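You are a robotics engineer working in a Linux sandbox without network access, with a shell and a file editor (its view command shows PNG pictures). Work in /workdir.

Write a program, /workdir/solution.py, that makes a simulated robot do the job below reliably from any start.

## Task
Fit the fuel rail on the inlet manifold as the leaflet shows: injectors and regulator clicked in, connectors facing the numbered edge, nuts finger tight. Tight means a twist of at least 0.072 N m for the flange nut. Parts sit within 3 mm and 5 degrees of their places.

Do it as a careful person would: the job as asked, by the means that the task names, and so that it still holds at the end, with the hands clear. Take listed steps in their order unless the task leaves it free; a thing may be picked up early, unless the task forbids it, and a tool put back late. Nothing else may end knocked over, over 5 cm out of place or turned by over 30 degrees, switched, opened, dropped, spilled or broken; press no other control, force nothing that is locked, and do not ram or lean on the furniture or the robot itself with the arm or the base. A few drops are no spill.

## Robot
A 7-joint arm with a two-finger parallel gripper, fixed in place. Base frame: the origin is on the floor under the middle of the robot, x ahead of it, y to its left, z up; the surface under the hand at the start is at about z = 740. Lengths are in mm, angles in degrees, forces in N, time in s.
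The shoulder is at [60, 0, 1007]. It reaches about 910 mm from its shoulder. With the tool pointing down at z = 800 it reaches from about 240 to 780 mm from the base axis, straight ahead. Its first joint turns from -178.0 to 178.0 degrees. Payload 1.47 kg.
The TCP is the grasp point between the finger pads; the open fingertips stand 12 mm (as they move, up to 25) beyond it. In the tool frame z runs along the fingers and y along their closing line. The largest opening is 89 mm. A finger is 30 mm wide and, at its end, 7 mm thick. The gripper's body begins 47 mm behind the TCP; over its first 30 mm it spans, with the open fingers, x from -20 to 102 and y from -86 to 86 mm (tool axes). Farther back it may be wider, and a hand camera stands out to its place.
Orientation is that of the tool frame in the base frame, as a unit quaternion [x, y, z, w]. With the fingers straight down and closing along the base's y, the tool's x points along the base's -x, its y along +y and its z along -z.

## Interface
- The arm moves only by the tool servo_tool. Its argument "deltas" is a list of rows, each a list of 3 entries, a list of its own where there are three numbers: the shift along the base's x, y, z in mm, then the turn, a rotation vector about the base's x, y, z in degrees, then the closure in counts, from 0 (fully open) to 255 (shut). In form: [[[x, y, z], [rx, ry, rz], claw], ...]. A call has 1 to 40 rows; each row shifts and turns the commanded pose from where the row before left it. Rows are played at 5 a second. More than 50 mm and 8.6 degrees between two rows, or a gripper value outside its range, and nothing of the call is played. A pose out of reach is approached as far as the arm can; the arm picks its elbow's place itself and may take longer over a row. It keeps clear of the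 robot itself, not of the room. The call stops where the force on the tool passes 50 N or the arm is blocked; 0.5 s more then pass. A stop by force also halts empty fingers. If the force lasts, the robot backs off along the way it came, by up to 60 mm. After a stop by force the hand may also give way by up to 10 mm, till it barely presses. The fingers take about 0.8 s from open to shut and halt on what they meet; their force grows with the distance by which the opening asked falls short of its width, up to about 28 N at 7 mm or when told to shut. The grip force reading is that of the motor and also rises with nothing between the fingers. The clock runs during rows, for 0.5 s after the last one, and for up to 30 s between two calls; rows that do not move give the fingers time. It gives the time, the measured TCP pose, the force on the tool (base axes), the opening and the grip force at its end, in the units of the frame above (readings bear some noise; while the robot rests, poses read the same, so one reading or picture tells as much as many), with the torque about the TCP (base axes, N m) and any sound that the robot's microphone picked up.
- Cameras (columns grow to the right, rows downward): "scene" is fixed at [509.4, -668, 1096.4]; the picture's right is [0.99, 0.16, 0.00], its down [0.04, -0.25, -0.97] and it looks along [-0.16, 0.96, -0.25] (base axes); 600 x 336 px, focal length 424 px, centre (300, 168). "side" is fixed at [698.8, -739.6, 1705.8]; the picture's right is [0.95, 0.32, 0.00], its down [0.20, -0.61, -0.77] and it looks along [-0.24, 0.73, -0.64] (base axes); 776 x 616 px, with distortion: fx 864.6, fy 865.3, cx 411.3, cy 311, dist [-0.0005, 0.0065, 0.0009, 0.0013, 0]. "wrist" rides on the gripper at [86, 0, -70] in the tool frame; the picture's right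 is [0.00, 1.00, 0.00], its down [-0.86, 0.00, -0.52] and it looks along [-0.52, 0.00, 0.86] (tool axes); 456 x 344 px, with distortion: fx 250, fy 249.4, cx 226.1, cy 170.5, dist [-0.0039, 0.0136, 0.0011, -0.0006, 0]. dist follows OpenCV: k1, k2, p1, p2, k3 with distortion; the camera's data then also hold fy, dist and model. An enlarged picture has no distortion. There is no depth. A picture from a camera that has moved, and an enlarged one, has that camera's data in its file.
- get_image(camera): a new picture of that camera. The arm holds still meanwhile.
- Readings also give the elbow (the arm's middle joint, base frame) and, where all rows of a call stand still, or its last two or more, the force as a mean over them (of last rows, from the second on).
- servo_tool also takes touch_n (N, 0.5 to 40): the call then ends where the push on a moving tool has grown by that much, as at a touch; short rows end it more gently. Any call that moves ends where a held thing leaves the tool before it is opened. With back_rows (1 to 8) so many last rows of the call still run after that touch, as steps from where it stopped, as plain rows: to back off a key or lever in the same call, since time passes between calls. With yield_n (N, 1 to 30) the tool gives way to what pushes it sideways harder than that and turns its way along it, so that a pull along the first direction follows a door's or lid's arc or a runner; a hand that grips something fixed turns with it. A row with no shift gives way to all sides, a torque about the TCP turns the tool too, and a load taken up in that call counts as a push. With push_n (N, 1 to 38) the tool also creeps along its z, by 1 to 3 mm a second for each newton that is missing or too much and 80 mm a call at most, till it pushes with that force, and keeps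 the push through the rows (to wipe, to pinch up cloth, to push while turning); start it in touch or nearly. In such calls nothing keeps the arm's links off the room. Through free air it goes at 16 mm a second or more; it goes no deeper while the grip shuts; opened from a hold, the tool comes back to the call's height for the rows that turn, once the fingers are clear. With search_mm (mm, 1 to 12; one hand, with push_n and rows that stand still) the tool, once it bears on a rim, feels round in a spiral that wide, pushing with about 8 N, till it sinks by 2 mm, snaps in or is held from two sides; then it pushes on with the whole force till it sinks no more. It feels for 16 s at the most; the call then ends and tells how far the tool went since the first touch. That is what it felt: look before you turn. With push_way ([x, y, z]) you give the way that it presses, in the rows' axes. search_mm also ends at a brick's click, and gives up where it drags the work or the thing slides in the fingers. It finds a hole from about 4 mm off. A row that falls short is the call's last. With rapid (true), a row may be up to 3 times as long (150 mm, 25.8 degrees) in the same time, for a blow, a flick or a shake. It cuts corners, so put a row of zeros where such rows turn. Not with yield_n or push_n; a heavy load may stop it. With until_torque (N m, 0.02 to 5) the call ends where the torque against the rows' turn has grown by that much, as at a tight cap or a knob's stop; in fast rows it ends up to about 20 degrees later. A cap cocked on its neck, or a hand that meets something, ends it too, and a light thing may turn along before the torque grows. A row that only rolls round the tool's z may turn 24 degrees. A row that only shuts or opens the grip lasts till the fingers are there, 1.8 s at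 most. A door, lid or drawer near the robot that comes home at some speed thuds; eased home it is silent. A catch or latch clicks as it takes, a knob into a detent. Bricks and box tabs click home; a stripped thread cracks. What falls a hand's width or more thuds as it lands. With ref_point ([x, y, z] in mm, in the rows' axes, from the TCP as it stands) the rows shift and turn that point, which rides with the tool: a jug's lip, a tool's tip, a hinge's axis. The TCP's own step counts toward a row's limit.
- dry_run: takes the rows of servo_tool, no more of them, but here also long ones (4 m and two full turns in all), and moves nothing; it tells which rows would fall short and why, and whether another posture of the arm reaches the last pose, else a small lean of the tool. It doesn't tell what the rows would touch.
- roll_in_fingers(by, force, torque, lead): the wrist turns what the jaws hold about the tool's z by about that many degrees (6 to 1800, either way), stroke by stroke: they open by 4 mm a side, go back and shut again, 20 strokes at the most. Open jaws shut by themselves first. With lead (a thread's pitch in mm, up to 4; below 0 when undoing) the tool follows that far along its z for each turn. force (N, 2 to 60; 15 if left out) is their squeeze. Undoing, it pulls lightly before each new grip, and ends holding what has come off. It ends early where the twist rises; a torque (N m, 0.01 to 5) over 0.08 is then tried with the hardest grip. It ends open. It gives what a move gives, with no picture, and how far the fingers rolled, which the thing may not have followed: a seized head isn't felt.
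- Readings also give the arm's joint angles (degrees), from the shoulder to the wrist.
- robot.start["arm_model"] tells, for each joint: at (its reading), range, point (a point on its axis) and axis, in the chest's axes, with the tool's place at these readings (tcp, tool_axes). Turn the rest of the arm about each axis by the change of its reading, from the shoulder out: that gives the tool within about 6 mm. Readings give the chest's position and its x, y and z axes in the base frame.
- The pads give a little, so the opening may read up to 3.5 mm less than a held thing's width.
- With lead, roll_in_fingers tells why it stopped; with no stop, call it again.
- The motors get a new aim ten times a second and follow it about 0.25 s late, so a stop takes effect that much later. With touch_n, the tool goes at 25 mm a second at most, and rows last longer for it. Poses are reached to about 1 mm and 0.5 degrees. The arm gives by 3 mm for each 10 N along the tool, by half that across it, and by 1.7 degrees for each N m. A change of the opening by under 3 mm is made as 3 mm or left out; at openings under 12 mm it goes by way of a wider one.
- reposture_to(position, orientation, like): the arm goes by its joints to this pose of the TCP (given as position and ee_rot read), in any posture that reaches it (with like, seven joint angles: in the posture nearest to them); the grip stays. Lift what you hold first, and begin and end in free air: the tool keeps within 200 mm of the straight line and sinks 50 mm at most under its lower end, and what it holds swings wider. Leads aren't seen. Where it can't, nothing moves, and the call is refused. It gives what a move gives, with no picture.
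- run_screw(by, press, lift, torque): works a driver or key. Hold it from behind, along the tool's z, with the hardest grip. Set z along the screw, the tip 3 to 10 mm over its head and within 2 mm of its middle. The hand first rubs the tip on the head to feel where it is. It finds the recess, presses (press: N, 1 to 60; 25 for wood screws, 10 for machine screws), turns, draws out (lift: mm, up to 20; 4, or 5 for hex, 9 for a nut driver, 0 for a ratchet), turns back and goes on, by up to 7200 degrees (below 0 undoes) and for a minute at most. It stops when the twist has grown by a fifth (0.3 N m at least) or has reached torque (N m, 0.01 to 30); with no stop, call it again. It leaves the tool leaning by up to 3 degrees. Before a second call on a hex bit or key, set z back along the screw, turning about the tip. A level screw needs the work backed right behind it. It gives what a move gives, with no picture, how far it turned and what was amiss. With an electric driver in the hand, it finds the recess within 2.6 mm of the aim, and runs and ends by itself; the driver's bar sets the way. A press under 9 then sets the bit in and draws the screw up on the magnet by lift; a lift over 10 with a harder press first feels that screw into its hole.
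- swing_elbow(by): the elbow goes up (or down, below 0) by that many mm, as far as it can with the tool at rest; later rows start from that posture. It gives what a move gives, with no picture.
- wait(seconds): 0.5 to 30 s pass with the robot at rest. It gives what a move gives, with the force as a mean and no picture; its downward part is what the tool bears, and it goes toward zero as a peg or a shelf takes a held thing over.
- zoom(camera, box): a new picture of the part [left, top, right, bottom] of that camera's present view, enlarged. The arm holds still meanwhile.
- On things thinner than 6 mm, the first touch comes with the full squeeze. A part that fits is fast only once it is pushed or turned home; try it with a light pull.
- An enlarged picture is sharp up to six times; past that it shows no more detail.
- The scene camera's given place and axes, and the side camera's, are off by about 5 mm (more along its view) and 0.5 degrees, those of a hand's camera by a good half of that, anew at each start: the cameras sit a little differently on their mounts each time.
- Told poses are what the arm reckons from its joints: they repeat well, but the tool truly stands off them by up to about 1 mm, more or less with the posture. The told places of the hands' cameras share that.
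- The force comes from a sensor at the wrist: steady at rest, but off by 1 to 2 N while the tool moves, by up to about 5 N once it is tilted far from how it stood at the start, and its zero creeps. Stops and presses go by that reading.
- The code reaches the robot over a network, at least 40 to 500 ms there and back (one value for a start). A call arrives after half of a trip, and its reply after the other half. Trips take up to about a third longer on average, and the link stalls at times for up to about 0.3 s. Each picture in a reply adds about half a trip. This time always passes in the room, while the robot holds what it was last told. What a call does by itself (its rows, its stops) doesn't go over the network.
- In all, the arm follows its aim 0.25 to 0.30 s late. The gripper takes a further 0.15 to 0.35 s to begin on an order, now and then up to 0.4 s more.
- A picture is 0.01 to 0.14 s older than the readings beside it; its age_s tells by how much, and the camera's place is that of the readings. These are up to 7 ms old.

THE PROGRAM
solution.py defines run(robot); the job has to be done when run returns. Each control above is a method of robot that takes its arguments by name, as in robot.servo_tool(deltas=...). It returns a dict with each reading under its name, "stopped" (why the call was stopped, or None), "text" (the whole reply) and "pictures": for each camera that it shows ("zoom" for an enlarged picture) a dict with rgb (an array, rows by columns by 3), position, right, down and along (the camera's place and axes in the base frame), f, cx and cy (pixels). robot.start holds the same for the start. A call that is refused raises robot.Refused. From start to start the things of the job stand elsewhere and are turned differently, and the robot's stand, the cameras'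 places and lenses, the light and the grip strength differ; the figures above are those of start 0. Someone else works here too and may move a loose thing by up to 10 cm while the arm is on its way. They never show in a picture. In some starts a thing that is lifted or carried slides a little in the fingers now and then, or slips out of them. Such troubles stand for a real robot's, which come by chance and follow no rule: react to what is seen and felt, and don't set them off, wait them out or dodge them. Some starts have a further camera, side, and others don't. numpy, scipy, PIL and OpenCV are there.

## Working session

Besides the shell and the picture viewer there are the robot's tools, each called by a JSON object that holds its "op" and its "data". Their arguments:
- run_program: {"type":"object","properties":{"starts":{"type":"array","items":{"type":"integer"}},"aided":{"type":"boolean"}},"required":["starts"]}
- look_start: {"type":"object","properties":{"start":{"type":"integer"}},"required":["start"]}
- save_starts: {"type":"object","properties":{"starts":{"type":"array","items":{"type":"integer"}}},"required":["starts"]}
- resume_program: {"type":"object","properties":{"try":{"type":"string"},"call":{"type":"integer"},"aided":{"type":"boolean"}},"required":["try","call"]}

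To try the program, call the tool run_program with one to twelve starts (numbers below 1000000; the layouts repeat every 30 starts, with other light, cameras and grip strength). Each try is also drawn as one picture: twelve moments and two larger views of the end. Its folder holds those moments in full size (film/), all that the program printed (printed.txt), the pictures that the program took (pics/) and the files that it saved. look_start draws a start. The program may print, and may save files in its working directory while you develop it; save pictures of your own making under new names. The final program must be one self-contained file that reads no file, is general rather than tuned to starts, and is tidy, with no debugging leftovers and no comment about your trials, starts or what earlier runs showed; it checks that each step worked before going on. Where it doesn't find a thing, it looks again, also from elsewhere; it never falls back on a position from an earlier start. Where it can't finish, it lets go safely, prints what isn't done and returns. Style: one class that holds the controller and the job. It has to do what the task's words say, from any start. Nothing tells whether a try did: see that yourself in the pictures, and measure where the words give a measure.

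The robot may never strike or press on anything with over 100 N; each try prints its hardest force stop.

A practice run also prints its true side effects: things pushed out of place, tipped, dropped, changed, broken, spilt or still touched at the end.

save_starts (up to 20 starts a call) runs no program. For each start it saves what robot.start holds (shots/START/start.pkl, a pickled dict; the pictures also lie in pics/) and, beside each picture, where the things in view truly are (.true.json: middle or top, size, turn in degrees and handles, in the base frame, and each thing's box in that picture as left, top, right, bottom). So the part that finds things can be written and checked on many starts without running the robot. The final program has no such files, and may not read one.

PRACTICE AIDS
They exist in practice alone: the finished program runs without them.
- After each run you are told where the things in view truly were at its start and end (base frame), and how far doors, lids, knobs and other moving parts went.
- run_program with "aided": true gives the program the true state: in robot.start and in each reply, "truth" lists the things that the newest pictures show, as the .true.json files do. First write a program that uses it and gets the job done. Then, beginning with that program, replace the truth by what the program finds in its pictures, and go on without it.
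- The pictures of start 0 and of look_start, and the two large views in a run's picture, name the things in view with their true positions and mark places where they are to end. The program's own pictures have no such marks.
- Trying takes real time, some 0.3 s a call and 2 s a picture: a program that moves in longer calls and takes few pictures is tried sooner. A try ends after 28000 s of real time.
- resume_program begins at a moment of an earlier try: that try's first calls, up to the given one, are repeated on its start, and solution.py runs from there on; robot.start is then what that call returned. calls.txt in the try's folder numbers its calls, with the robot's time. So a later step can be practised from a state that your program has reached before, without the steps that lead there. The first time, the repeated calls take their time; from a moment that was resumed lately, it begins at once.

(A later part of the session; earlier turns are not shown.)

{"op": "run_program", "data": {"starts": [120,121,122,123,124,125,126,127,128,129,130,131]}}

```text
start 120: the program ran to its end; ended at 1320 s after 481 calls; force stops 0; side effects: none; picture: runs/038_start120/film.png
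truly, at the start (base frame, mm): fuel rail middle [358.0, 240.0, 762.0], turned -44.0 degrees; rail spacer middle [602.0, -81.0, 750.0], turned 108.0 degrees; rail spacer middle [595.0, 184.0, 750.0], turned 80.0 degrees; fuel injector middle [135.0, 405.0, 750.0], turned 24.0 degrees; fuel injector middle [214.0, 390.0, 750.0], turned 38.0 degrees; fuel injector middle [249.0, 525.0, 751.0], turned 129.0 degrees; fuel injector middle [106.0, 658.0, 750.0], turned -137.0 degrees; pressure regulator middle [499.0, 1.0, 761.0], turned 43.0 degrees; flange nut middle [205.0, 299.0, 745.0], turned -171.0 degrees; flange nut middle [526.0, 84.0, 745.0], turned -58.0 degrees
truly, at the end (base frame, mm): fuel rail middle [405.0, 354.0, 850.0], turned -45.0 degrees; rail spacer middle [358.0, 424.0, 843.0], turned 165.0 degrees; rail spacer middle [494.0, 288.0, 843.0], turned 168.0 degrees; fuel injector middle [296.0, 429.0, 806.0], turned -46.0 degrees; fuel injector middle [432.0, 293.0, 806.0], turned -45.0 degrees; fuel injector middle [500.0, 226.0, 806.0], turned -45.0 degrees; fuel injector middle [364.0, 361.0, 806.0], turned -45.0 degrees; pressure regulator middle [523.0, 215.0, 892.0], turned 138.0 degrees; flange nut middle [494.0, 288.0, 864.0], turned 119.0 degrees; flange nut middle [359.0, 423.0, 864.0], turned -58.0 degrees; fuel rail leaflet middle [585.0, 484.0, 873.0], turned -42.0 degrees; regulator block middle [693.0, 155.0, 751.0], turned -45.0 degrees
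All parts are fitted.

start 121: the program ran to its end; ended at 1395 s after 498 calls; force stops 0; side effects: none; picture: runs/038_start121/film.png
truly, at the start (base frame, mm): fuel rail middle [293.0, 283.0, 762.0], turned -41.0 degrees; rail spacer middle [588.0, 398.0, 750.0], turned 92.0 degrees; rail spacer middle [485.0, 94.0, 750.0], turned -135.0 degrees; fuel injector middle [45.0, 542.0, 750.0], turned -74.0 degrees; fuel injector middle [325.0, 334.0, 751.0], turned -92.0 degrees; fuel injector middle [206.0, 240.0, 750.0], turned -113.0 degrees; pressure regulator middle [615.0, -67.0, 761.0], turned 55.0 degrees; flange nut middle [622.0, 32.0, 745.0], turned -56.0 degrees; flange nut middle [754.0, 13.0, 745.0], turned -99.0 degrees; regulator block middle [693.0, 155.0, 751.0], turned -45.0 degrees
truly, at the end (base frame, mm): fuel rail middle [405.0, 354.0, 850.0], turned -45.0 degrees; rail spacer middle [358.0, 423.0, 843.0], turned 127.0 degrees; rail spacer middle [494.0, 287.0, 843.0], turned -105.0 degrees; fuel injector middle [432.0, 293.0, 806.0], turned -44.0 degrees; fuel injector middle [364.0, 361.0, 806.0], turned -44.0 degrees; fuel injector middle [500.0, 225.0, 806.0], turned -44.0 degrees; fuel injector middle [296.0, 429.0, 806.0], turned -45.0 degrees; pressure regulator middle [523.0, 215.0, 892.0], turned 12.0 degrees; flange nut middle [494.0, 288.0, 864.0], turned -48.0 degrees; flange nut middle [359.0, 423.0, 864.0], turned -59.0 degrees; regulator block middle [693.0, 155.0, 751.0], turned -45.0 degrees; fuel rail leaflet middle [674.0, 523.0, 873.0], turned -44.0 degrees
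All parts are fitted.

start 122: the program ran to its end; ended at 2227 s after 907 calls; force stops 0; side effects: regulator on the floor; picture: runs/038_start122/film.png
truly, at the start (base frame, mm): fuel rail middle [394.0, 300.0, 762.0], turned 139.0 degrees; rail spacer middle [771.0, 265.0, 750.0], turned -14.0 degrees; rail spacer middle [853.0, 111.0, 750.0], turned -97.0 degrees; fuel injector middle [303.0, 721.0, 750.0], turned -140.0 degrees; fuel injector middle [375.0, 562.0, 750.0], turned -87.0 degrees; fuel injector middle [232.0, 286.0, 750.0], turned -98.0 degrees; fuel injector middle [168.0, 628.0, 750.0], turned -3.0 degrees; pressure regulator middle [661.0, 108.0, 761.0], turned -29.0 degrees; flange nut middle [709.0, -62.0, 745.0], turned 43.0 degrees; flange nut middle [371.0, 175.0, 745.0], turned 137.0 degrees; injector block middle [273.0, 636.0, 751.0], turned -34.0 degrees
truly, at the end (base frame, mm): fuel rail middle [475.0, 354.0, 850.0], turned -45.0 degrees; rail spacer middle [429.0, 423.0, 843.0], turned -103.0 degrees; rail spacer middle [564.0, 287.0, 843.0], turned 174.0 degrees; fuel injector middle [571.0, 226.0, 806.0], turned -45.0 degrees; fuel injector middle [435.0, 361.0, 806.0], turned -44.0 degrees; fuel injector middle [367.0, 429.0, 806.0], turned -45.0 degrees; fuel injector middle [503.0, 293.0, 806.0], turned -45.0 degrees; pressure regulator middle [918.0, 194.0, 20.0], turned 83.0 degrees; flange nut middle [429.0, 423.0, 864.0], turned 50.0 degrees; flange nut middle [565.0, 288.0, 864.0], turned 105.0 degrees; regulator block middle [764.0, 155.0, 751.0], turned -45.0 degrees
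Trying again: the fingers missed the injector.
Trying again: the injector slipped.
Trying again: the injector did not go into its place.
Trying again: the regulator slipped.
Trying again: the regulator slipped.
Trying again: no regulator can be taken.
Trying again: no regulator can be taken.
Trying again: no regulator can be taken.
Trying again: no regulator can be taken.
Trying again: no regulator can be taken.
Trying again: no regulator can be taken.
Trying again: no regulator can be taken.
Trying again: no regulator can be taken.
Trying again: no regulator can be taken.
Trying again: no regulator can be taken.
Not fitted: regulator.

start 123: the program ran to its end; ended at 1745 s after 640 calls; force stops 0; side effects: none; picture: runs/038_start123/film.png
truly, at the start (base frame, mm): fuel rail middle [398.0, 122.0, 762.0], turned 100.0 degrees; rail spacer middle [531.0, -239.0, 750.0], turned -145.0 degrees; rail spacer middle [765.0, -118.0, 750.0], turned -178.0 degrees; fuel injector middle [604.0, 446.0, 750.0], turned 104.0 degrees; fuel injector middle [358.0, 483.0, 750.0], turned 67.0 degrees; fuel injector middle [398.0, 588.0, 750.0], turned 169.0 degrees; fuel injector middle [629.0, 493.0, 750.0], turned 118.0 degrees; pressure regulator middle [371.0, -151.0, 761.0], turned -47.0 degrees; flange nut middle [307.0, 41.0, 745.0], turned 21.0 degrees; flange nut middle [377.0, -215.0, 745.0], turned 62.0 degrees; injector block middle [494.0, 449.0, 751.0], turned -84.0 degrees
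truly, at the end (base frame, mm): fuel rail middle [537.0, 164.0, 850.0], turned -90.0 degrees; rail spacer middle [553.0, 54.0, 843.0], turned -165.0 degrees; rail spacer middle [553.0, 246.0, 843.0], turned -94.0 degrees; fuel injector middle [513.0, 102.0, 806.0], turned -90.0 degrees; fuel injector middle [513.0, 294.0, 806.0], turned -90.0 degrees; fuel injector middle [513.0, 6.0, 806.0], turned -89.0 degrees; fuel injector middle [513.0, 198.0, 806.0], turned -91.0 degrees; pressure regulator middle [522.0, -18.0, 892.0], turned -99.0 degrees; flange nut middle [553.0, 246.0, 864.0], turned -45.0 degrees; flange nut middle [553.0, 54.0, 864.0], turned 67.0 degrees; fuel rail leaflet middle [781.0, 152.0, 873.0], turned -90.0 degrees; regulator block middle [600.0, -180.0, 751.0], turned -90.0 degrees
Trying again: the injector slipped.
Trying again: the regulator slipped.
All parts are fitted.

start 124: the program ran to its end; ended at 1831 s after 673 calls; force stops 0; side effects: none; picture: runs/038_start124/film.png
truly, at the start (base frame, mm): fuel rail middle [441.0, 68.0, 762.0], turned -98.0 degrees; rail spacer middle [631.0, -160.0, 750.0], turned -164.0 degrees; rail spacer middle [479.0, -187.0, 750.0], turned -11.0 degrees; fuel injector middle [421.0, 468.0, 750.0], turned -122.0 degrees; fuel injector middle [378.0, 293.0, 750.0], turned -137.0 degrees; fuel injector middle [557.0, 511.0, 750.0], turned 130.0 degrees; fuel injector middle [641.0, 404.0, 750.0], turned 47.0 degrees; pressure regulator middle [334.0, -94.0, 761.0], turned -29.0 degrees; flange nut middle [577.0, -399.0, 745.0], turned 117.0 degrees; flange nut middle [781.0, -197.0, 745.0], turned 153.0 degrees; injector block middle [475.0, 389.0, 751.0], turned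 -87.0 degrees; fuel rail leaflet middle [810.0, 191.0, 873.0], turned -94.0 degrees
truly, at the end (base frame, mm): fuel rail middle [537.0, 64.0, 850.0], turned -90.0 degrees; rail spacer middle [552.0, -46.0, 843.0], turned -132.0 degrees; rail spacer middle [552.0, 146.0, 843.0], turned 144.0 degrees; fuel injector middle [513.0, 98.0, 806.0], turned -90.0 degrees; fuel injector middle [513.0, 194.0, 806.0], turned -91.0 degrees; fuel injector middle [513.0, -94.0, 806.0], turned -90.0 degrees; fuel injector middle [513.0, 2.0, 806.0], turned -90.0 degrees; pressure regulator middle [521.0, -118.0, 892.0], turned 86.0 degrees; flange nut middle [553.0, 146.0, 864.0], turned 145.0 degrees; flange nut middle [553.0, -46.0, 864.0], turned -120.0 degrees; regulator block middle [600.0, -280.0, 751.0], turned -90.0 degrees
Trying again: the injector did not go into its place.
Trying again: the injector did not go into its place.
All parts are fitted.

start 125: the program ran to its end; ended at 1494 s after 510 calls; force stops 0; side effects: none; picture: runs/038_start125/film.png
truly, at the start (base frame, mm): fuel rail middle [369.0, 215.0, 762.0], turned 65.0 degrees; rail spacer middle [411.0, -204.0, 750.0], turned -88.0 degrees; rail spacer middle [474.0, -132.0, 750.0], turned 84.0 degrees; fuel injector middle [338.0, 527.0, 750.0], turned 174.0 degrees; fuel injector middle [313.0, 535.0, 750.0], turned -23.0 degrees; fuel injector middle [624.0, 555.0, 750.0], turned -60.0 degrees; fuel injector middle [294.0, 478.0, 750.0], turned 111.0 degrees; pressure regulator middle [645.0, -91.0, 761.0], turned 85.0 degrees; flange nut middle [684.0, -19.0, 745.0], turned -160.0 degrees; flange nut middle [760.0, -6.0, 745.0], turned 33.0 degrees; injector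 block middle [431.0, 511.0, 751.0], turned -87.0 degrees; fuel rail leaflet middle [780.0, 290.0, 873.0], turned -84.0 degrees
truly, at the end (base frame, mm): fuel rail middle [537.0, 164.0, 850.0], turned -90.0 degrees; rail spacer middle [552.0, 246.0, 843.0], turned -35.0 degrees; rail spacer middle [552.0, 54.0, 843.0], turned 115.0 degrees; fuel injector middle [513.0, 6.0, 806.0], turned -90.0 degrees; fuel injector middle [513.0, 102.0, 806.0], turned -90.0 degrees; fuel injector middle [513.0, 294.0, 806.0], turned -90.0 degrees; fuel injector middle [513.0, 198.0, 806.0], turned -90.0 degrees; pressure regulator middle [521.0, -18.0, 892.0], turned 105.0 degrees; flange nut middle [553.0, 54.0, 864.0], turned -175.0 degrees; flange nut middle [553.0, 246.0, 864.0], turned 39.0 degrees; regulator block middle [600.0, -180.0, 751.0], turned -90.0 degrees
All parts are fitted.

start 126: the program ran to its end; ended at 1363 s after 477 calls; force stops 0; side effects: none; picture: runs/038_start126/film.png
truly, at the start (base frame, mm): fuel rail middle [242.0, 329.0, 762.0], turned 138.0 degrees; rail spacer middle [572.0, 165.0, 750.0], turned 8.0 degrees; rail spacer middle [447.0, 263.0, 750.0], turned -102.0 degrees; fuel injector middle [287.0, 567.0, 750.0], turned -57.0 degrees; fuel injector middle [241.0, 670.0, 750.0], turned 24.0 degrees; fuel injector middle [259.0, 514.0, 755.0], turned 173.0 degrees; fuel injector middle [299.0, 391.0, 750.0], turned -42.0 degrees; pressure regulator middle [728.0, 269.0, 761.0], turned -77.0 degrees; flange nut middle [485.0, 134.0, 745.0], turned 132.0 degrees; flange nut middle [446.0, 86.0, 745.0], turned -155.0 degrees; injector block middle [184.0, 594.0, 751.0], turned -45.0 degrees
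truly, at the end (base frame, mm): fuel rail middle [440.0, 389.0, 850.0], turned -45.0 degrees; rail spacer middle [393.0, 458.0, 843.0], turned -23.0 degrees; rail spacer middle [529.0, 323.0, 843.0], turned -159.0 degrees; fuel injector middle [535.0, 261.0, 806.0], turned -45.0 degrees; fuel injector middle [400.0, 397.0, 806.0], turned -45.0 degrees; fuel injector middle [332.0, 465.0, 806.0], turned -46.0 degrees; fuel injector middle [467.0, 329.0, 806.0], turned -46.0 degrees; pressure regulator middle [558.0, 250.0, 892.0], turned -29.0 degrees; flange nut middle [394.0, 459.0, 864.0], turned 128.0 degrees; flange nut middle [530.0, 323.0, 864.0], turned -146.0 degrees; regulator block middle [722.0, 186.0, 751.0], turned -48.0 degrees
All parts are fitted.

start 127: the program ran to its end; ended at 1278 s after 483 calls; force stops 0; side effects: none; picture: runs/038_start127/film.png
truly, at the start (base frame, mm): fuel rail middle [457.0, -62.0, 762.0], turned -100.0 degrees; rail spacer middle [672.0, -292.0, 750.0], turned 34.0 degrees; rail spacer middle [668.0, -240.0, 750.0], turned -82.0 degrees; fuel injector middle [622.0, 238.0, 750.0], turned 57.0 degrees; fuel injector middle [363.0, 204.0, 750.0], turned 89.0 degrees; fuel injector middle [386.0, 352.0, 750.0], turned -111.0 degrees; fuel injector middle [635.0, 185.0, 750.0], turned 16.0 degrees; pressure regulator middle [476.0, -325.0, 761.0], turned 28.0 degrees; flange nut middle [435.0, -331.0, 745.0], turned -166.0 degrees; flange nut middle [551.0, -453.0, 745.0], turned -37.0 degrees; regulator block middle [600.0, -380.0, 751.0], turned -90.0 degrees
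truly, at the end (base frame, mm): fuel rail middle [537.0, -36.0, 850.0], turned -90.0 degrees; rail spacer middle [552.0, 46.0, 843.0], turned 67.0 degrees; rail spacer middle [552.0, -147.0, 843.0], turned -82.0 degrees; fuel injector middle [513.0, -98.0, 806.0], turned -89.0 degrees; fuel injector middle [513.0, -2.0, 806.0], turned -90.0 degrees; fuel injector middle [513.0, 94.0, 806.0], turned -90.0 degrees; fuel injector middle [513.0, -194.0, 806.0], turned -88.0 degrees; pressure regulator middle [521.0, -218.0, 892.0], turned 60.0 degrees; flange nut middle [553.0, -146.0, 864.0], turned 177.0 degrees; flange nut middle [553.0, 46.0, 864.0], turned 24.0 degrees; regulator block middle [600.0, -380.0, 751.0], turned -90.0 degrees
All parts are fitted.

start 128: the program ran to its end; ended at 1349 s after 507 calls; force stops 0; side effects: none; picture: runs/038_start128/film.png
truly, at the start (base frame, mm): fuel rail middle [441.0, -186.0, 762.0], turned -90.0 degrees; rail spacer middle [519.0, -101.0, 750.0], turned 152.0 degrees; rail spacer middle [701.0, -408.0, 750.0], turned -61.0 degrees; fuel injector middle [668.0, 119.0, 750.0], turned -49.0 degrees; fuel injector middle [506.0, -26.0, 750.0], turned -3.0 degrees; fuel injector middle [348.0, -15.0, 750.0], turned 144.0 degrees; fuel injector middle [685.0, 200.0, 750.0], turned 47.0 degrees; pressure regulator middle [499.0, -625.0, 761.0], turned 121.0 degrees; flange nut middle [545.0, -491.0, 745.0], turned 64.0 degrees; flange nut middle [379.0, -364.0, 745.0], turned -172.0 degrees
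truly, at the end (base frame, mm): fuel rail middle [587.0, -186.0, 850.0], turned -90.0 degrees; rail spacer middle [602.0, -104.0, 843.0], turned -21.0 degrees; rail spacer middle [603.0, -296.0, 843.0], turned 120.0 degrees; fuel injector middle [563.0, -248.0, 806.0], turned -89.0 degrees; fuel injector middle [563.0, -152.0, 806.0], turned -89.0 degrees; fuel injector middle [563.0, -56.0, 806.0], turned -90.0 degrees; fuel injector middle [563.0, -344.0, 806.0], turned -90.0 degrees; pressure regulator middle [572.0, -368.0, 892.0], turned -116.0 degrees; flange nut middle [603.0, -104.0, 864.0], turned 73.0 degrees; flange nut middle [603.0, -296.0, 864.0], turned -162.0 degrees
Trying again: the injector slipped.
All parts are fitted.

start 129: the program ran to its end; ended at 1503 s after 553 calls; force stops 0; side effects: none; picture: runs/038_start129/film.png
truly, at the start (base frame, mm): fuel rail middle [366.0, 308.0, 762.0], turned 127.0 degrees; rail spacer middle [311.0, 225.0, 750.0], turned -178.0 degrees; rail spacer middle [632.0, 330.0, 750.0], turned -152.0 degrees; fuel injector middle [153.0, 510.0, 750.0], turned 73.0 degrees; fuel injector middle [212.0, 724.0, 750.0], turned 93.0 degrees; fuel injector middle [442.0, 608.0, 750.0], turned 48.0 degrees; fuel injector middle [85.0, 526.0, 750.0], turned -161.0 degrees; pressure regulator middle [526.0, 86.0, 761.0], turned 172.0 degrees; flange nut middle [627.0, 135.0, 745.0], turned 90.0 degrees; flange nut middle [653.0, 80.0, 745.0], turned -163.0 degrees
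truly, at the end (base frame, mm): fuel rail middle [405.0, 425.0, 850.0], turned -45.0 degrees; rail spacer middle [358.0, 494.0, 843.0], turned -179.0 degrees; rail spacer middle [494.0, 358.0, 843.0], turned -126.0 degrees; fuel injector middle [296.0, 500.0, 806.0], turned -45.0 degrees; fuel injector middle [432.0, 364.0, 806.0], turned -45.0 degrees; fuel injector middle [500.0, 296.0, 806.0], turned -45.0 degrees; fuel injector middle [364.0, 432.0, 806.0], turned -45.0 degrees; pressure regulator middle [523.0, 285.0, 892.0], turned 105.0 degrees; flange nut middle [494.0, 358.0, 864.0], turned 109.0 degrees; flange nut middle [359.0, 494.0, 864.0], turned -149.0 degrees; regulator block middle [693.0, 226.0, 751.0], turned -45.0 degrees
Trying again: no clear way for the hand.
Trying again: no clear way for the hand.
All parts are fitted.

start 130: the program ran to its end; ended at 1717 s after 587 calls; force stops 0; side effects: none; picture: runs/038_start130/film.png
truly, at the start (base frame, mm): fuel rail middle [357.0, -170.0, 762.0], turned 113.0 degrees; rail spacer middle [334.0, -507.0, 750.0], turned 83.0 degrees; rail spacer middle [523.0, -384.0, 750.0], turned -35.0 degrees; fuel injector middle [391.0, 291.0, 750.0], turned -148.0 degrees; fuel injector middle [331.0, 181.0, 750.0], turned 177.0 degrees; fuel injector middle [478.0, 132.0, 750.0], turned 58.0 degrees; fuel injector middle [580.0, 214.0, 750.0], turned -18.0 degrees; pressure regulator middle [707.0, -297.0, 761.0], turned -10.0 degrees; flange nut middle [392.0, -461.0, 745.0], turned 164.0 degrees; flange nut middle [741.0, -337.0, 745.0], turned -28.0 degrees; regulator block middle [550.0, -480.0, 751.0], turned -90.0 degrees
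truly, at the end (base frame, mm): fuel rail middle [487.0, -136.0, 850.0], turned -90.0 degrees; rail spacer middle [503.0, -54.0, 843.0], turned 143.0 degrees; rail spacer middle [503.0, -247.0, 843.0], turned -5.0 degrees; fuel injector middle [463.0, -6.0, 806.0], turned -89.0 degrees; fuel injector middle [463.0, -198.0, 806.0], turned -89.0 degrees; fuel injector middle [463.0, -294.0, 806.0], turned -90.0 degrees; fuel injector middle [463.0, -102.0, 806.0], turned -89.0 degrees; pressure regulator middle [472.0, -318.0, 892.0], turned -48.0 degrees; flange nut middle [503.0, -54.0, 864.0], turned 174.0 degrees; flange nut middle [503.0, -246.0, 864.0], turned 159.0 degrees; regulator block middle [550.0, -480.0, 751.0], turned -90.0 degrees
Trying again: the injector did not go into its place.
Trying again: the regulator slipped.
All parts are fitted.

start 131: the program ran to its end; ended at 1683 s after 581 calls; force stops 0; side effects: none; picture: runs/038_start131/film.png
truly, at the start (base frame, mm): fuel rail middle [399.0, 187.0, 762.0], turned -50.0 degrees; rail spacer middle [862.0, -69.0, 750.0], turned -118.0 degrees; rail spacer middle [654.0, -49.0, 750.0], turned 23.0 degrees; fuel injector middle [370.0, 359.0, 751.0], turned -137.0 degrees; fuel injector middle [203.0, 353.0, 750.0], turned -118.0 degrees; fuel injector middle [337.0, 497.0, 750.0], turned -23.0 degrees; fuel injector middle [473.0, 506.0, 753.0], turned 78.0 degrees; pressure regulator middle [716.0, 2.0, 761.0], turned -8.0 degrees; flange nut middle [572.0, 164.0, 745.0], turned -135.0 degrees; flange nut middle [601.0, 86.0, 745.0], turned -114.0 degrees
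truly, at the end (base frame, mm): fuel rail middle [546.0, 284.0, 850.0], turned -45.0 degrees; rail spacer middle [635.0, 216.0, 843.0], turned 4.0 degrees; rail spacer middle [500.0, 352.0, 843.0], turned 53.0 degrees; fuel injector middle [506.0, 291.0, 806.0], turned -45.0 degrees; fuel injector middle [438.0, 359.0, 806.0], turned -46.0 degrees; fuel injector middle [641.0, 155.0, 806.0], turned -45.0 degrees; fuel injector middle [574.0, 223.0, 806.0], turned -45.0 degrees; pressure regulator middle [664.0, 144.0, 892.0], turned 129.0 degrees; flange nut middle [636.0, 217.0, 864.0], turned -98.0 degrees; flange nut middle [500.0, 353.0, 864.0], turned -107.0 degrees
Trying again: the fingers missed the spacer.
All parts are fitted.
```

```bash
cd /workdir; cat cl.py; ls runs/038_start122 | head; grep -n -i -E "left the tool|thud|slip" runs/038_start122/calls.txt | head -20; head -c 1500 runs/038_start122/calls.txt
```

```text
import pickle,sys,glob,os
from job import *
d=pickle.load(open(glob.glob(f'runs/{sys.argv[1]}*/views.pkl')[0],'rb'))
R=[tuple(map(int,a.split('-'))) for a in sys.argv[2:]]
for n,c in d['calls']:
    if any(a<=n<=b for a,b in R): print(n,c['time'],c['position'],np.round(c['ee_rot'],2).tolist(),'F',c['contact_force'],'M',c['moment'],'gap',c['finger_gap'],c['joint angles'] if 'j' in os.environ else '',(c['stopped'] or '')[:45],c.get('heard') or '')
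calls.txt
film
film.png
pics
printed.txt
solution.py
1 2.9 s reposture_to
2 3.9 s servo_tool
3 4.0 s zoom
4 7.5 s servo_tool
5 7.6 s zoom
6 12.2 s servo_tool
7 12.2 s zoom
8 16.8 s servo_tool
9 16.8 s zoom
10 21.3 s servo_tool
11 21.4 s zoom
12 24.5 s servo_tool
13 24.6 s zoom
14 29.1 s servo_tool
15 29.1 s zoom
16 32.8 s servo_tool
17 32.9 s zoom
18 37.7 s servo_tool
19 39.1 s reposture_to
20 39.2 s zoom
21 42.5 s servo_tool
22 42.6 s zoom
23 45.1 s servo_tool
24 45.2 s zoom
25 47.5 s servo_tool
26 47.5 s zoom
27 50.8 s servo_tool
28 52.0 s reposture_to
29 52.1 s zoom
30 54.6 s servo_tool
31 54.7 s zoom
32 57.5 s servo_tool
33 57.6 s zoom
34 60.8 s servo_tool
35 60.9 s zoom
36 82.3 s servo_tool
37 83.2 s swing_elbow
38 83.3 s zoom
39 86.3 s servo_tool
40 87.5 s swing_elbow
41 87.6 s zoom
42 96.9 s servo_tool
43 100.7 s servo_tool
44 100.7 s zoom
45 102.4 s servo_tool
46 103.3 s swing_elbow
47 103.4 s zoom
48 106.7 s servo_tool
49 113.2 s servo_tool
50 114.8 s servo_tool
51 117.2 s servo_tool
52 118.8 s servo_tool
53 120.3 s servo_tool
54 122.1 s servo_tool
55 123.5 s servo_tool
56 124.5 s servo_tool
57 125.9 s servo_tool
58 127.3 s servo_tool
59 133.6 s servo_tool
60 133.7 s zoom
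61 137.0 s servo_tool
62 137.1 s zoom
63 139.4 s servo_tool
64 139.5 s zoom
65 142.0 s servo_tool
66 142.1 s zoom
67 145.4 s servo_tool
68 146.8 s reposture_to
69 146.8 s zoom
70 149.4 s servo_tool
71 149.4 s zoom
72 152.4 s servo_tool
73 152.4 s zoom
74 155.3 s servo_tool
75 155.4 s zoom
76 172.4 s servo_tool
77 172.4 s zoom
78 175.8 s servo_tool
79 
```

View /workdir/runs/038_start122/film.png

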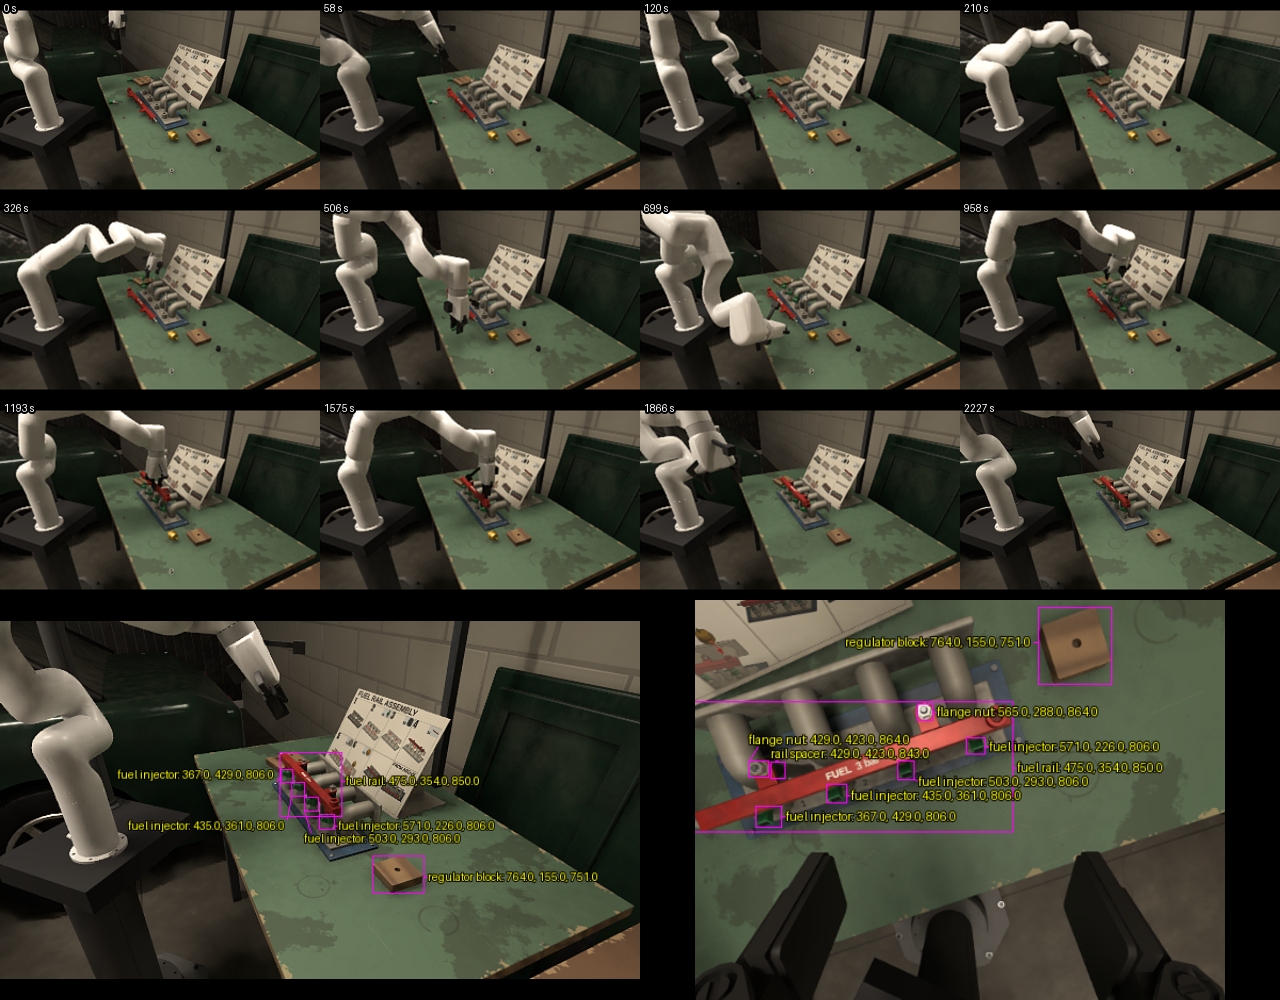

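```bash
cd /workdir && awk '$2>1570 && $2<1830' runs/038_start122/calls.txt | tr '\n' ';' | sed 's/ s / /g; s/servo_tool/sv/g'; echo; cat dev_res.py; cat harness.py; cat res.txt; cat t_slip.py
```

```text
598 1575.3 roll_in_fingers;599 1645.2 roll_in_fingers;600 1682.9 roll_in_fingers;601 1684.1 sv;602 1685.0 sv;603 1686.2 sv;604 1687.6 sv;605 1689.2 sv;606 1691.6 sv;607 1691.7 zoom;608 1693.2 sv;609 1693.3 zoom;610 1694.9 sv;611 1695.0 zoom;612 1696.6 sv;613 1698.8 sv;614 1698.8 zoom;615 1700.7 sv;616 1700.8 zoom;617 1703.5 sv;618 1706.6 sv;619 1708.2 sv;620 1710.6 sv;621 1712.5 sv;622 1713.9 sv;623 1718.3 sv;624 1719.7 sv;625 1720.9 sv;626 1722.3 sv;627 1724.1 sv;628 1729.2 sv;629 1730.7 reposture_to;630 1730.7 zoom;631 1734.1 sv;632 1734.1 zoom;633 1736.6 sv;634 1736.7 zoom;635 1739.0 sv;636 1740.2 reposture_to;637 1740.2 zoom;638 1743.5 sv;639 1745.0 reposture_to;640 1745.1 zoom;641 1747.6 sv;642 1747.7 zoom;643 1750.6 sv;644 1750.7 zoom;645 1753.6 sv;646 1753.7 zoom;647 1765.3 sv;648 1765.4 zoom;649 1766.9 sv;650 1770.1 sv;651 1770.1 zoom;652 1771.9 sv;653 1771.9 zoom;654 1774.5 sv;655 1780.5 sv;656 1782.2 sv;657 1784.6 sv;658 1786.5 sv;659 1787.9 sv;660 1791.4 sv;661 1792.8 sv;662 1794.0 sv;663 1795.4 sv;664 1797.0 sv;665 1801.1 sv;666 1801.1 zoom;667 1804.5 sv;668 1804.5 zoom;669 1807.2 sv;670 1807.3 zoom;671 1809.6 sv;672 1810.8 reposture_to;673 1810.8 zoom;674 1813.9 sv;675 1815.4 reposture_to;676 1815.5 zoom;677 1817.8 sv;678 1817.9 zoom;679 1820.8 sv;680 1820.8 zoom;681 1823.7 sv;682 1823.8 zoom;
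import sys; sys.path.insert(0,'/workdir')
from harness import *
import glob
def run(robot):
    src,n,first=open('/workdir/res.txt').read().split()
    J=make(robot,f'{src}/state_{n}.pkl')
    def go():
        steps = [(f'injector {number}', J.fit_injector, boss) for number, boss in enumerate(BOSSES, 1)]
        steps += [(f'spacer {number}', J.fit_spacer, stud) for number, stud in enumerate(STUDS, 1)]
        steps += [('rail', J.fit_rail)]
        steps += [(f'nut {number}', J.fit_nut, stud) for number, stud in enumerate(STUDS, 1)]
        steps += [('regulator', J.fit_regulator)]
        steps=steps[int(first):]
        while steps and J.attempt(*steps[0][1:]): steps.pop(0)
        J.withdraw();print('left',len(steps))
    guard(J,go)
import sys,time,pickle,traceback,os
sys.path.insert(0,'/workdir')
import numpy as np, cv2, job
from job import *
from t_see import draw,terr,NAMES
def r1(x): return np.round(np.asarray(x,float),1).tolist()
def desc(t):
    return f"{t.kind}@{r1(middle(t))} ax{np.round(t.pose[:3,2],2).tolist()} yaw{heading(t.pose[:3,0]):.1f} m{getattr(t,'match',0):.2f} s{t.score:.2f}"
class Spy:
    def __init__(s,r): s.r=r; s.n=0; s.start=r.start; s.Refused=r.Refused; s.truth=None
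    def __getattr__(s,k):
        f=getattr(s.r,k)
        def g(**kw):
            s.n+=1; o=f(**kw)
            if o.get('truth'): s.truth=o['truth']
            return o
        return g
class Dbg(FuelRailJob):
    def log(s,*a):
        with open('log.txt','a') as f: print(f"[{s.robot.n} {s.reply['time']:.0f}s]",*a,file=f)
    def setup(s): s.views=[]; s.calls=[]; s.depth=0; s.t0=time.time()
    def develop(s,p,tool,gap):
        v=super().develop(p,tool,gap); s.views.append(dict(pic={k:p[k] for k in ('rgb','right','down','along','position','f','cx','cy')},tool=tool,gap=gap,n=s.robot.n,truth=s.robot.truth,things=pickle.dumps(s.things),held=pickle.dumps(s.held))); return v
    def note(s,r):
        s.reply=r; o=r['stopped']
        if (o and 'changed by as much' not in o and 'it sank' not in o) or r.get('heard'): s.log('   !',(o or '')[:60],r.get('heard'),[k[:30] for k in r if 'reach' in k],r['position'],'F',r['contact_force'],'gap',r['finger_gap'])
        s.calls.append((s.robot.n,{k:v for k,v in r.items() if k not in ('pictures','truth')}))
        return super().note(r)
    def travel(s,g,**k):
        try: super().travel(g,**k)
        finally:
            q=s.solve(s.tool[None])[0][0]; d=np.array(s.reply['joint angles'])-q
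            if abs(d).max()>60: s.log('   posture',r1(s.reply['joint angles']),r1(q))
    def alltruth(s): return [t for d in s.views[-8:] if d['truth'] for t in (d['truth']['things'] if isinstance(d['truth'],dict) else d['truth'])]
    def state(s): return {k:getattr(s,k) for k in ('things','mount','table','bench','manifold','held','claw','mirages','misses','tries','slipped_at','clicked','arm','chest','shoulder','lens')}
    def snap(s): pickle.dump(s.state(),open(f'state_{s.robot.n}.pkl','wb'))
    def dump(s):
        pickle.dump(dict(views=s.views,calls=s.calls,**s.state()),open('views.pkl','wb')); print('real',round(time.time()-s.t0),'calls',s.robot.n,'pics',len(s.views),'cpu',round(time.process_time()))
def wrap_(name,after=None,snap=False):
    if not hasattr(FuelRailJob,name): return
    def f(s,*a,**k):
        if snap: s.snap(); s.log('>>',name,*[r1(x) if isinstance(x,np.ndarray) and x.ndim==1 else x for x in a if isinstance(x,str) or (isinstance(x,np.ndarray) and x.ndim==1)])
        o=getattr(FuelRailJob,name)(s,*a,**k)
        if after: s.log(name,after(s,o,*a))
        return o
    setattr(Dbg,name,f)
wrap_('find_manifold',lambda s,o:desc(s.manifold))
wrap_('calibrate',lambda s,o:(r1(s.mount[:3,3]),np.round(spin(np.eye(4),s.mount),2).tolist(),r1(s.manifold.pose[:3,3]),r1(heading(s.manifold.pose[:3,0]))))
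wrap_('survey',lambda s,o,*a:' '.join(f'{t.kind[:3]}{terr(t,s.alltruth()):.0f}'+(f'({t.doubt:.0f})' if t.doubt>1 else '') for t in s.things if not t.fixed))
def tv(s,kind,c):
    T=s.robot.truth
    if not T: return ''
    T=[t for t in (T['things'] if isinstance(T,dict) else T) if t['name']==NAMES.get(kind,kind)]
    if not T: return 'no truth'
    t=min(T,key=lambda t:norm(c-t['centre']));return f"T{r1(t['centre']-c)} y{t['yaw']:.0f} t{t['tilt']}"
def cen(kind,P): return apply(P,(CORNERS[kind].min(0)+CORNERS[kind].max(0))/2)
wrap_('examine',lambda s,o,p,*a:f'{o} {desc(p)} {tv(s,p.kind,cen(p.kind,p.pose))}')
wrap_('standing',lambda s,o,k,P,*a:f'{o and desc(o)} {tv(s,k,cen(k,o.pose if o else P))}')
def _ih(s,o):
    P=s.tool@s.held.grip;return f'{tv(s,s.held.kind,cen(s.held.kind,P))} vs y{heading(P[:3,0]):.0f} t{np.degrees(np.arccos(min(1,P[2,2]))):.0f} #{len(s.views)-1}'
wrap_('spacer_on',lambda s,o,*a:bool(o))
wrap_('find_ring',lambda s,o,p,*a:o if o is None else r1(o-p))
wrap_('take',lambda s,o,p,g:f'{p.kind} gap {s.gap} w {g.width} cost {g.cost:.1f} z {np.round(g.tool[:3,2],2).tolist()} err {r1((s.tool-g.tool)[:3,3])}')
#wrap_('insert',lambda s,o,p,d:r1((s.tool@s.held.grip-p)[:3,3]))
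wrap_('put_down',lambda s,o,p:r1((o.pose-p)[:3,3]))
wrap_('click_in',lambda s,o:o)
wrap_('run_down',lambda s,o,*a:o)
wrap_('rail_on',lambda s,o,seat:o and np.round(apply(o.pose,TABS)-apply(seat,TABS),1).tolist())
wrap_('nut_on',lambda s,o,st:o and r1((inv(s.manifold.pose)@o.pose)[:3,3]-[*st[:2],TAB_TOP]))
wrap_('choose',lambda s,o,*a:f'cost {o.cost:.1f} aside {o.aside}')
for n in ('fit_injector','fit_spacer','fit_rail','fit_nut','fit_regulator'): wrap_(n,None,True)
def make(robot,state=None):
    sp=Spy(robot)
    job.print=lambda *a:(J.log(*a),str(a[0]).startswith(' ') or print(sp.n,str(a[0]).replace('Trying again: ','').replace('the ','')[:44],end='; '))
    if state is None:
        J=Dbg.__new__(Dbg); J.setup(); J.__init__(sp); J.troubles=(RuntimeError,robot.Refused)
    else:
        J=Dbg.__new__(Dbg); J.setup(); J.robot=sp; J.__dict__.update(pickle.load(open('/workdir/runs/'+state,'rb'))); [J.__dict__.setdefault(k,v) for k,v in dict(troubles=(RuntimeError,robot.Refused),misses=[],tries=0,clicked=False,slipped_at=None).items()]
        for t in J.things: t.__dict__.setdefault('doubt',0.);t.__dict__.setdefault('moves',0);t.__dict__.setdefault('askew',False)
        J.mirages=[m for m in J.mirages if not isinstance(m,tuple)]
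        sp.n=int(state.split('_')[-1][:-4]); J.note(sp.wait(seconds=.5))
    return J
def guard(J,f):
    try: f()
    except Exception: J.log(traceback.format_exc());print(traceback.format_exc()[-150:])
    finally: J.dump()
034_start109 313 6
import re,sys,glob,numpy as np
for f in sorted(sum([glob.glob(f'runs/{r}*/log.txt') for r in sys.argv[1:]],[])):
    L=open(f).read().split('\n');o=[];first=None;n=0;kind=''
    for i,l in enumerate(L):
        m=re.match(r'\[(\d+) .*in_hand T\[(.*)\] y(\S+) t(\S+) vs y(\S+) t(\S+) #(\d+)',l)
        if not m: continue
        e=np.array(eval(m[2]));dy=float(m[3])-float(m[5]);dt=float(m[4])-float(m[6])
        if '] take' in L[i+1]: n+=1;kind=L[i+1].split()[3][:3]+L[i+1].split()[7];first=e;continue
        if np.linalg.norm(e)>2.6 or abs(dt)>4: o.append(f'{m[1]}:{kind} {e.tolist()} dt{dt:.0f} #{m[7]}')
    print(f[5:-8],n,'takes',sum('slipped' in l for l in L),'drops',o)
```

```bash
cd /workdir && for r in 018 019 021 022 023 024 025 026 027 028 029 030 031 032 033 034 038; do for d in runs/${r}_start*; do f=$d/printed.txt; [ -f $d/log.txt ] && f=$d/log.txt; s=$(grep -o -E "the (injector|regulator|nut|spacer|rail) slipped" $f | awk '{print $2}' | tr '\n' ' '); [ -n "$s" ] && echo "$d $s"; done; done; ls runs | cut -c1-3 | uniq -c | tr '\n' ';'
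```

```text
runs/018_start1 injector injector 
runs/018_start2 spacer rail 
runs/018_start5 regulator 
runs/021_start7 injector nut regulator 
runs/022_start60 injector injector injector nut nut regulator regulator 
runs/022_start63 spacer regulator regulator 
runs/022_start68 spacer 
runs/023_start68 injector spacer nut nut 
runs/023_start70 injector 
runs/023_start72 injector 
runs/023_start75 spacer regulator 
runs/023_start78 spacer 
runs/027_start68 rail rail nut 
runs/027_start79 rail rail rail 
runs/027_start81 injector 
runs/027_start85 injector spacer 
runs/027_start86 spacer spacer 
runs/027_start88 injector injector injector injector 
runs/028_start60 injector regulator injector injector regulator injector injector injector regulator injector injector 
runs/028_start68 regulator injector injector injector regulator regulator injector injector regulator regulator 
runs/028_start79 injector regulator injector injector injector injector injector 
runs/028_start88 regulator regulator injector regulator regulator injector regulator regulator regulator 
runs/030_start88 injector injector 
runs/033_start100 injector regulator 
runs/033_start101 injector nut 
runs/033_start105 injector spacer spacer spacer 
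runs/033_start107 spacer 
runs/033_start108 injector spacer spacer 
runs/033_start111 regulator regulator 
runs/034_start108 injector 
runs/034_start111 regulator 
runs/038_start122 injector regulator regulator 
runs/038_start123 injector regulator 
runs/038_start128 injector 
runs/038_start130 regulator 
      1 003;      1 004;      1 005;      1 006;      1 007;      1 008;     12 009;      1 010;      1 011;      1 012;      4 013;      1 014;      4 015;      1 016;      1 017;      4 018;      1 019;      4 020;      4 021;     12 022;     12 023;      1 024;      1 025;      1 026;     12 027;      4 028;      1 029;      7 030;      4 031;      1 032;     12 033;      4 034;      1 035;      1 036;      1 037;     12 038;grep: runs/029_start24/printed.txt: No such file or directory
```

```bash
cd /workdir && cat dev_full.py; grep -h -B3 -A3 "regulator slipped" runs/*/log.txt | cut -c1-230 | head -120
```

```text
import sys; sys.path.insert(0,'/workdir')
from harness import *
def run(robot):
    J=make(robot); guard(J,J.run)
[952 2132s] in_hand T[-0.6, 0.4, 0.0] y176 t90 vs y178 t90 #207
[952 2132s] take regulator gap 42.0 w 42 cost 5.3 z [0.02, 0.77, -0.64] err [0.2, -0.2, 0.3]
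[954 2140s]    ! stopped in row 23: the held thing left the tool; the command None [] [619.9, -165.7, 841.2] F [-0.1, 0.8, 0.5] gap 0.0
[954 2140s] Trying again: the regulator slipped.
[973 2170s] survey inj2 reg1 reg3
[973 2170s] >> fit_regulator
[975 2176s] find_ring None
--
[1759 4849s]   plan 17.8 False
[1764 4865s] take regulator gap 40.8 w 42 cost 7.8 z [0.6, 0.31, -0.74] err [-1.0, -0.1, -0.2]
[1766 4869s]    ! stopped in row 10: the held thing left the tool; the command None [] [433.3, -357.8, 824.7] F [-0.9, -0.6, 1.1] gap 30.0
[1766 4869s] Trying again: the regulator slipped.
[1785 4906s] survey inj1 reg1 reg1 spa525(35) spa535(36) spa466(39)
[1785 4906s] >> fit_regulator
[1787 4919s] find_ring [0.4, 1.6, 0.0]
--
[914 2465s]   plan 20.6 False
[919 2477s] take regulator gap 41.2 w 42 cost 9.4 z [-0.15, 0.65, -0.74] err [0.1, -0.2, -0.4]
[921 2480s]    ! stopped in row 5: the held thing left the tool; the commande None [] [631.7, 173.8, 834.8] F [-0.4, 1.3, -0.2] gap 23.9
[921 2480s] Trying again: the regulator slipped.
[943 2516s] survey inj1 reg0 reg5 spa127(14) spa126(15) spa317(20) spa96(22)
[943 2516s] >> fit_regulator
[945 2526s] find_ring [-0.3, 1.0, 0.0]
--
[952 2538s]   plan 17.7 False
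[957 2553s] take regulator gap 40.7 w 42 cost 7.8 z [0.06, -0.25, -0.97] err [0.5, -0.3, 0.2]
[959 2558s]    ! stopped in row 13: the held thing left the tool; the command None [] [696.6, 141.1, 838.1] F [-0.4, 1.7, -0.2] gap 0.0
[959 2558s] Trying again: the regulator slipped.
[979 2594s] survey inj2 reg1 reg4 spa277(14) nut268(16) nut130(18) spa482(29) spa129(30)
[979 2594s] >> fit_regulator
[981 2606s] find_ring [-0.2, 0.7, 0.0]
--
[597 1636s] standing regulator@[600.3, -179.4, 782.3] ax[-0.0, -0.0, 1.0] yaw63.5 m0.00 s0.82 T[0.7, 0.4, -0.3] y-123 t0
[603 1649s] take regulator gap 41.6 w 42 cost 2.0 z [0.0, 0.0, -1.0] err [0.2, -0.1, -0.2]
[604 1651s]    ! stopped in row 4: the held thing left the tool; the commande None [] [600.2, -179.0, 829.6] F [-0.4, 0.3, 0.2] gap 30.4
[604 1651s] Trying again: the regulator slipped.
[607 1658s]    ! stopped in row 18: the held thing left the tool; the command None [] [481.2, -267.9, 827.0] F [-0.4, 0.1, 0.4] gap 0.0
[607 1658s] Trying again: stopped on the way: stopped in row 18: the held thing left the tool; the commanded pose is now the measured one.
[627 1690s] survey inj1 reg1 reg3 nut62(29) spa129(31) spa275(32) nut92(34)
--
[643 1724s] take regulator gap 43.2 w 42 cost 2.1 z [-0.29, -0.24, -0.93] err [0.6, -0.5, 0.1]
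[646 1735s]   ins [ 0.4 -0.2  5.9] [-0.1  0.3  0.1] [-0.1, -0.2, 0.7]
[647 1738s]   ins [ 1.8 -0.1  5.1] [-0.2  0.   0.1] [-0.1, 1.0, 5.4]
[648 1755s] Trying again: the regulator slipped.
[654 1772s] put_down [0.5, 0.2, -0.8]
[672 1802s] survey inj1 reg1 reg3 spa372(19) spa269(22) spa129(26) spa567(31) nut93(34)
[672 1802s] >> fit_regulator
--
[519 1545s]   plan 17.4 False
[524 1558s] take regulator gap 41.9 w 42 cost 7.5 z [0.64, 0.19, -0.74] err [-0.5, 0.4, -0.0]
[526 1561s]    ! stopped in row 7: the held thing left the tool; the commande None [] [368.8, -395.8, 816.9] F [-0.6, 0.1, 0.7] gap 31.3
[526 1561s] Trying again: the regulator slipped.
[528 1564s]    !  thud, thud, thud [] [368.9, -395.8, 816.9] F [-1.3, 0.0, 0.4] gap 9.9
[545 1591s] survey inj1 reg3 spa129(25) nut102(29) spa52(34)
[545 1591s] >> fit_regulator
--
[398 807s] examine True regulator@[500.5, 2.6, 761.0] ax[0.74, 0.67, -0.0] yaw-48.1 m0.00 s0.83 T[0.5, -0.6, -1.0] y-48 t90
[406 825s]    ! stopped in row 3: the held thing left the tool; the commande None [] [506.2, 7.0, 871.9] F [-0.4, 0.6, 0.2] gap 38.4
[411 834s] SLIP regulator soft True F 17.5 h 132 gap 38.4 z [-0.5, -0.5, -0.7] d [[5.8, -42.0, -111.9, 42]]
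[411 834s] exc RuntimeError('the regulator slipped')
[432 867s] survey inj1 reg1 rai3 reg1 inj1 inj1 inj2 inj1 spa2 spa2 nut1 nut2(6) spa196(15) nut149(19)
[440 894s] examine True injector@[130.4, 412.6, 750.5] ax[-1.0, 0.03, -0.0] yaw-91.9 m0.85 s0.89 T[-0.1, -1.0, 0.3] y-91 t90
[449 916s] ok injector False 37.5 25.9
--
[803 1588s]    !  thud [] [519.0, -23.6, 875.6] F [-0.6, -0.2, -0.3] gap 38.9
[804 1589s]    ! stopped in row 1: the held thing left the tool; the commande None [] [518.2, -23.9, 875.5] F [-0.6, -0.3, -0.5] gap 27.1
[809 1598s] SLIP regulator soft False F 25.2 h 136 gap 38.9 z [0.2, -0.7, -0.7] d [[-57.0, -19.4, -115.6, 60]]
[809 1598s] exc RuntimeError('the regulator slipped')
[829 1628s] survey inj1 reg1 rai3 reg1 inj1 inj2 inj1 inj1 spa2 spa1 nut3 nut2 nut136(20) nut459(28)
[834 1645s] examine True injector@[612.3, 83.7, 750.6] ax[-0.56, 0.83, 0.0] yaw-146.0 m0.79 s0.88 T[0.4, 0.1, 0.4] y-146 t90
[844 1666s] ok injector True 37.5 17.6
--
[1753 3404s] ok regulator True 41.2 17.5
[1763 3421s]    ! stopped in row 3: the held thing left the tool; the commande thud [] [516.4, -21.8, 875.1] F [-0.1, 0.2, -0.9] gap 38.9
[1769 3432s] SLIP regulator soft True F 17.4 h 135 gap 38.9 z [0.3, -0.6, -0.7] d [[-16.4, -46.2, -111.1, 49]]
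[1769 3432s] exc RuntimeError('the regulator slipped')
[1789 3462s] survey inj1 reg1 rai3 reg2 inj1 inj1 inj2 inj1 spa2 nut2 nut4 spa1 spa194(20) spa213(24)
[1794 3479s] examine True injector@[638.2, 20.2, 750.5] ax[0.02, -1.0, -0.0] yaw1.1 m0.91 s0.90 T[0.5, -1.0, 0.3] y1 t90
[1803 3501s] ok injector False 37.5 25.9
--
[113 232s] examine True regulator@[499.6, -625.1, 760.9] ax[-0.51, 0.86, -0.0] yaw30.8 m0.76 s0.82 T[-0.6, 0.1, 0.1] y121 t90
[119 247s]    ! stopped in row 4: the held thing left the tool; the commande None [] [499.1, -624.8, 818.6] F [-0.6, -1.1, -0.5] gap 38.8
[124 255s] SLIP regulator soft True F 16.2 h 79 gap 38.8 z [0.3, -0.4, -0.9] d [[-37.1, -10.2, -58.6, 38]]
[124 255s] exc RuntimeError('the regulator slipped')
[146 291s] survey inj1 reg2 rai2 reg1 inj0 inj0 inj0 inj1 spa1 nut2 nut1 spa2(8) spa185(22) spa186(25)
[154 324s] examine True injector@[497.9, -24.0, 750.5] ax[-0.08, -1.0, -0.0] yaw-4.4 m0.75 s0.94 T[0.4, -0.4, -0.3] y-4 t90
[164 347s] ok injector False 37.9 28.2
--
[1038 2223s] ok regulator False 41.2 28.1
[1047 2240s]    ! stopped in row 4: the held thing left the tool; the commande None [] [454.0, -475.1, 817.7] F [0.0, 1.2, 0.8] gap 28.4
[1052 2251s] SLIP regulator soft False F 27.0 h 78 gap 28.4 z [-0.3, -0.7, -0.6] d [[-12.0, -11.9, -57.7, 17]]
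[1052 2251s] exc RuntimeError('the regulator slipped')
[1072 2284s] survey inj1 reg2 rai2 reg0 inj1 inj0 inj0 inj0 spa3 nut2 nut1 spa2(13) spa186(26) spa154(28)
[1078 2306s] examine True injector@[529.3, 332.2, 750.6] ax[0.99, -0.16, -0.0] yaw80.6 m0.90 s0.89 T[0.4, 0.3, 0.3] y81 t90
[1088 2328s] ok injector False 37.2 28.1
--
[1317 2788s] ok regulator True 42.0 18.2
[1326 2804s]    ! stopped in row 4: the held thing left the tool; the commande None [] [447.0, -480.6, 815.8] F [0.4, 0.8, 0.9] gap 37.9
[1331 2814s] SLIP regulator soft True F 18.1 h 76 gap 37.9 z [-0.4, -0.8, -0.5] d [[0.0, -4.4, -55.8, 4]]
[1331 2814s] exc RuntimeError('the regulator slipped')
[1351 2847s] survey inj1 reg2 rai2 reg1 inj1 inj0 inj1 inj1 spa1 nut2 nut1 spa2(8) spa186(23) spa184(25)
[1358 2868s] examine True injector@[531.0, 331.6, 750.9] ax[0.98, -0.19, -0.0] yaw78.9 m0.92 s0.88 T[0.6, -0.1, 0.1] y79 t90
[1365 2884s]    ! stopped in row 4: the held thing left the tool; the commande None [] [539.8, 339.7, 813.8] F [1.4, 2.4, 0.9] gap 33.6
--
[1725 3621s] ok regulator True 40.7 18.5
[1735 3639s]    ! stopped in row 3: the held thing left the tool; the commande None [] [447.9, -480.5, 874.7] F [0.1, 0.9, 1.8] gap 37.9
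[1740 3649s] SLIP regulator soft True F 18.0 h 135 gap 37.9 z [-0.4, -0.7, -0.6] d [[14.1, 21.5, -114.7, 26]]
[1740 3649s] exc RuntimeError('the regulator slipped')
[1760 3682s] survey inj1 reg2 rai2 reg1 inj3 inj0 inj0 inj1 spa3 nut1 nut3 spa2(9) spa154(28) spa181(29)
[1767 3705s] examine True injector@[538.9, 322.3, 750.5] ax[0.82, -0.57, 0.0] yaw55.6 m0.85 s0.90 T[0.8, 0.4, -0.2] y56 t90
[1780 3746s] ok injector False 37.7 28.2
--
[1934 4070s]   plan 80.4 True
[1939 4085s] take regulator gap 41.2 w 42 cost 1.8 z [0.04, -0.02, -1.0] err [-0.2, 0.2, 0.7]
[1941 4089s]    ! stopped in row 6: the held thing left the tool; the commande None [] [382.2, -396.9, 877.1] F [-0.5, 0.6, 1.2] gap 22.0
[1941 4089s] exc RuntimeError('the regulator slipped')
[1961 4123s] survey inj1 reg2 rai2 reg1 inj1 inj0 inj1 inj1 spa1 nut2 nut1(1) spa2(7) spa188(25) spa185(27)
[1967 4144s] examine True injector@[536.1, 324.7, 750.5] ax[0.81, -0.58, -0.0] yaw-125.5 m0.89 s0.91 T[0.5, 0.1, -0.6] y55 t90
[1980 4188s] ok injector False 37.7 27.7
--
```

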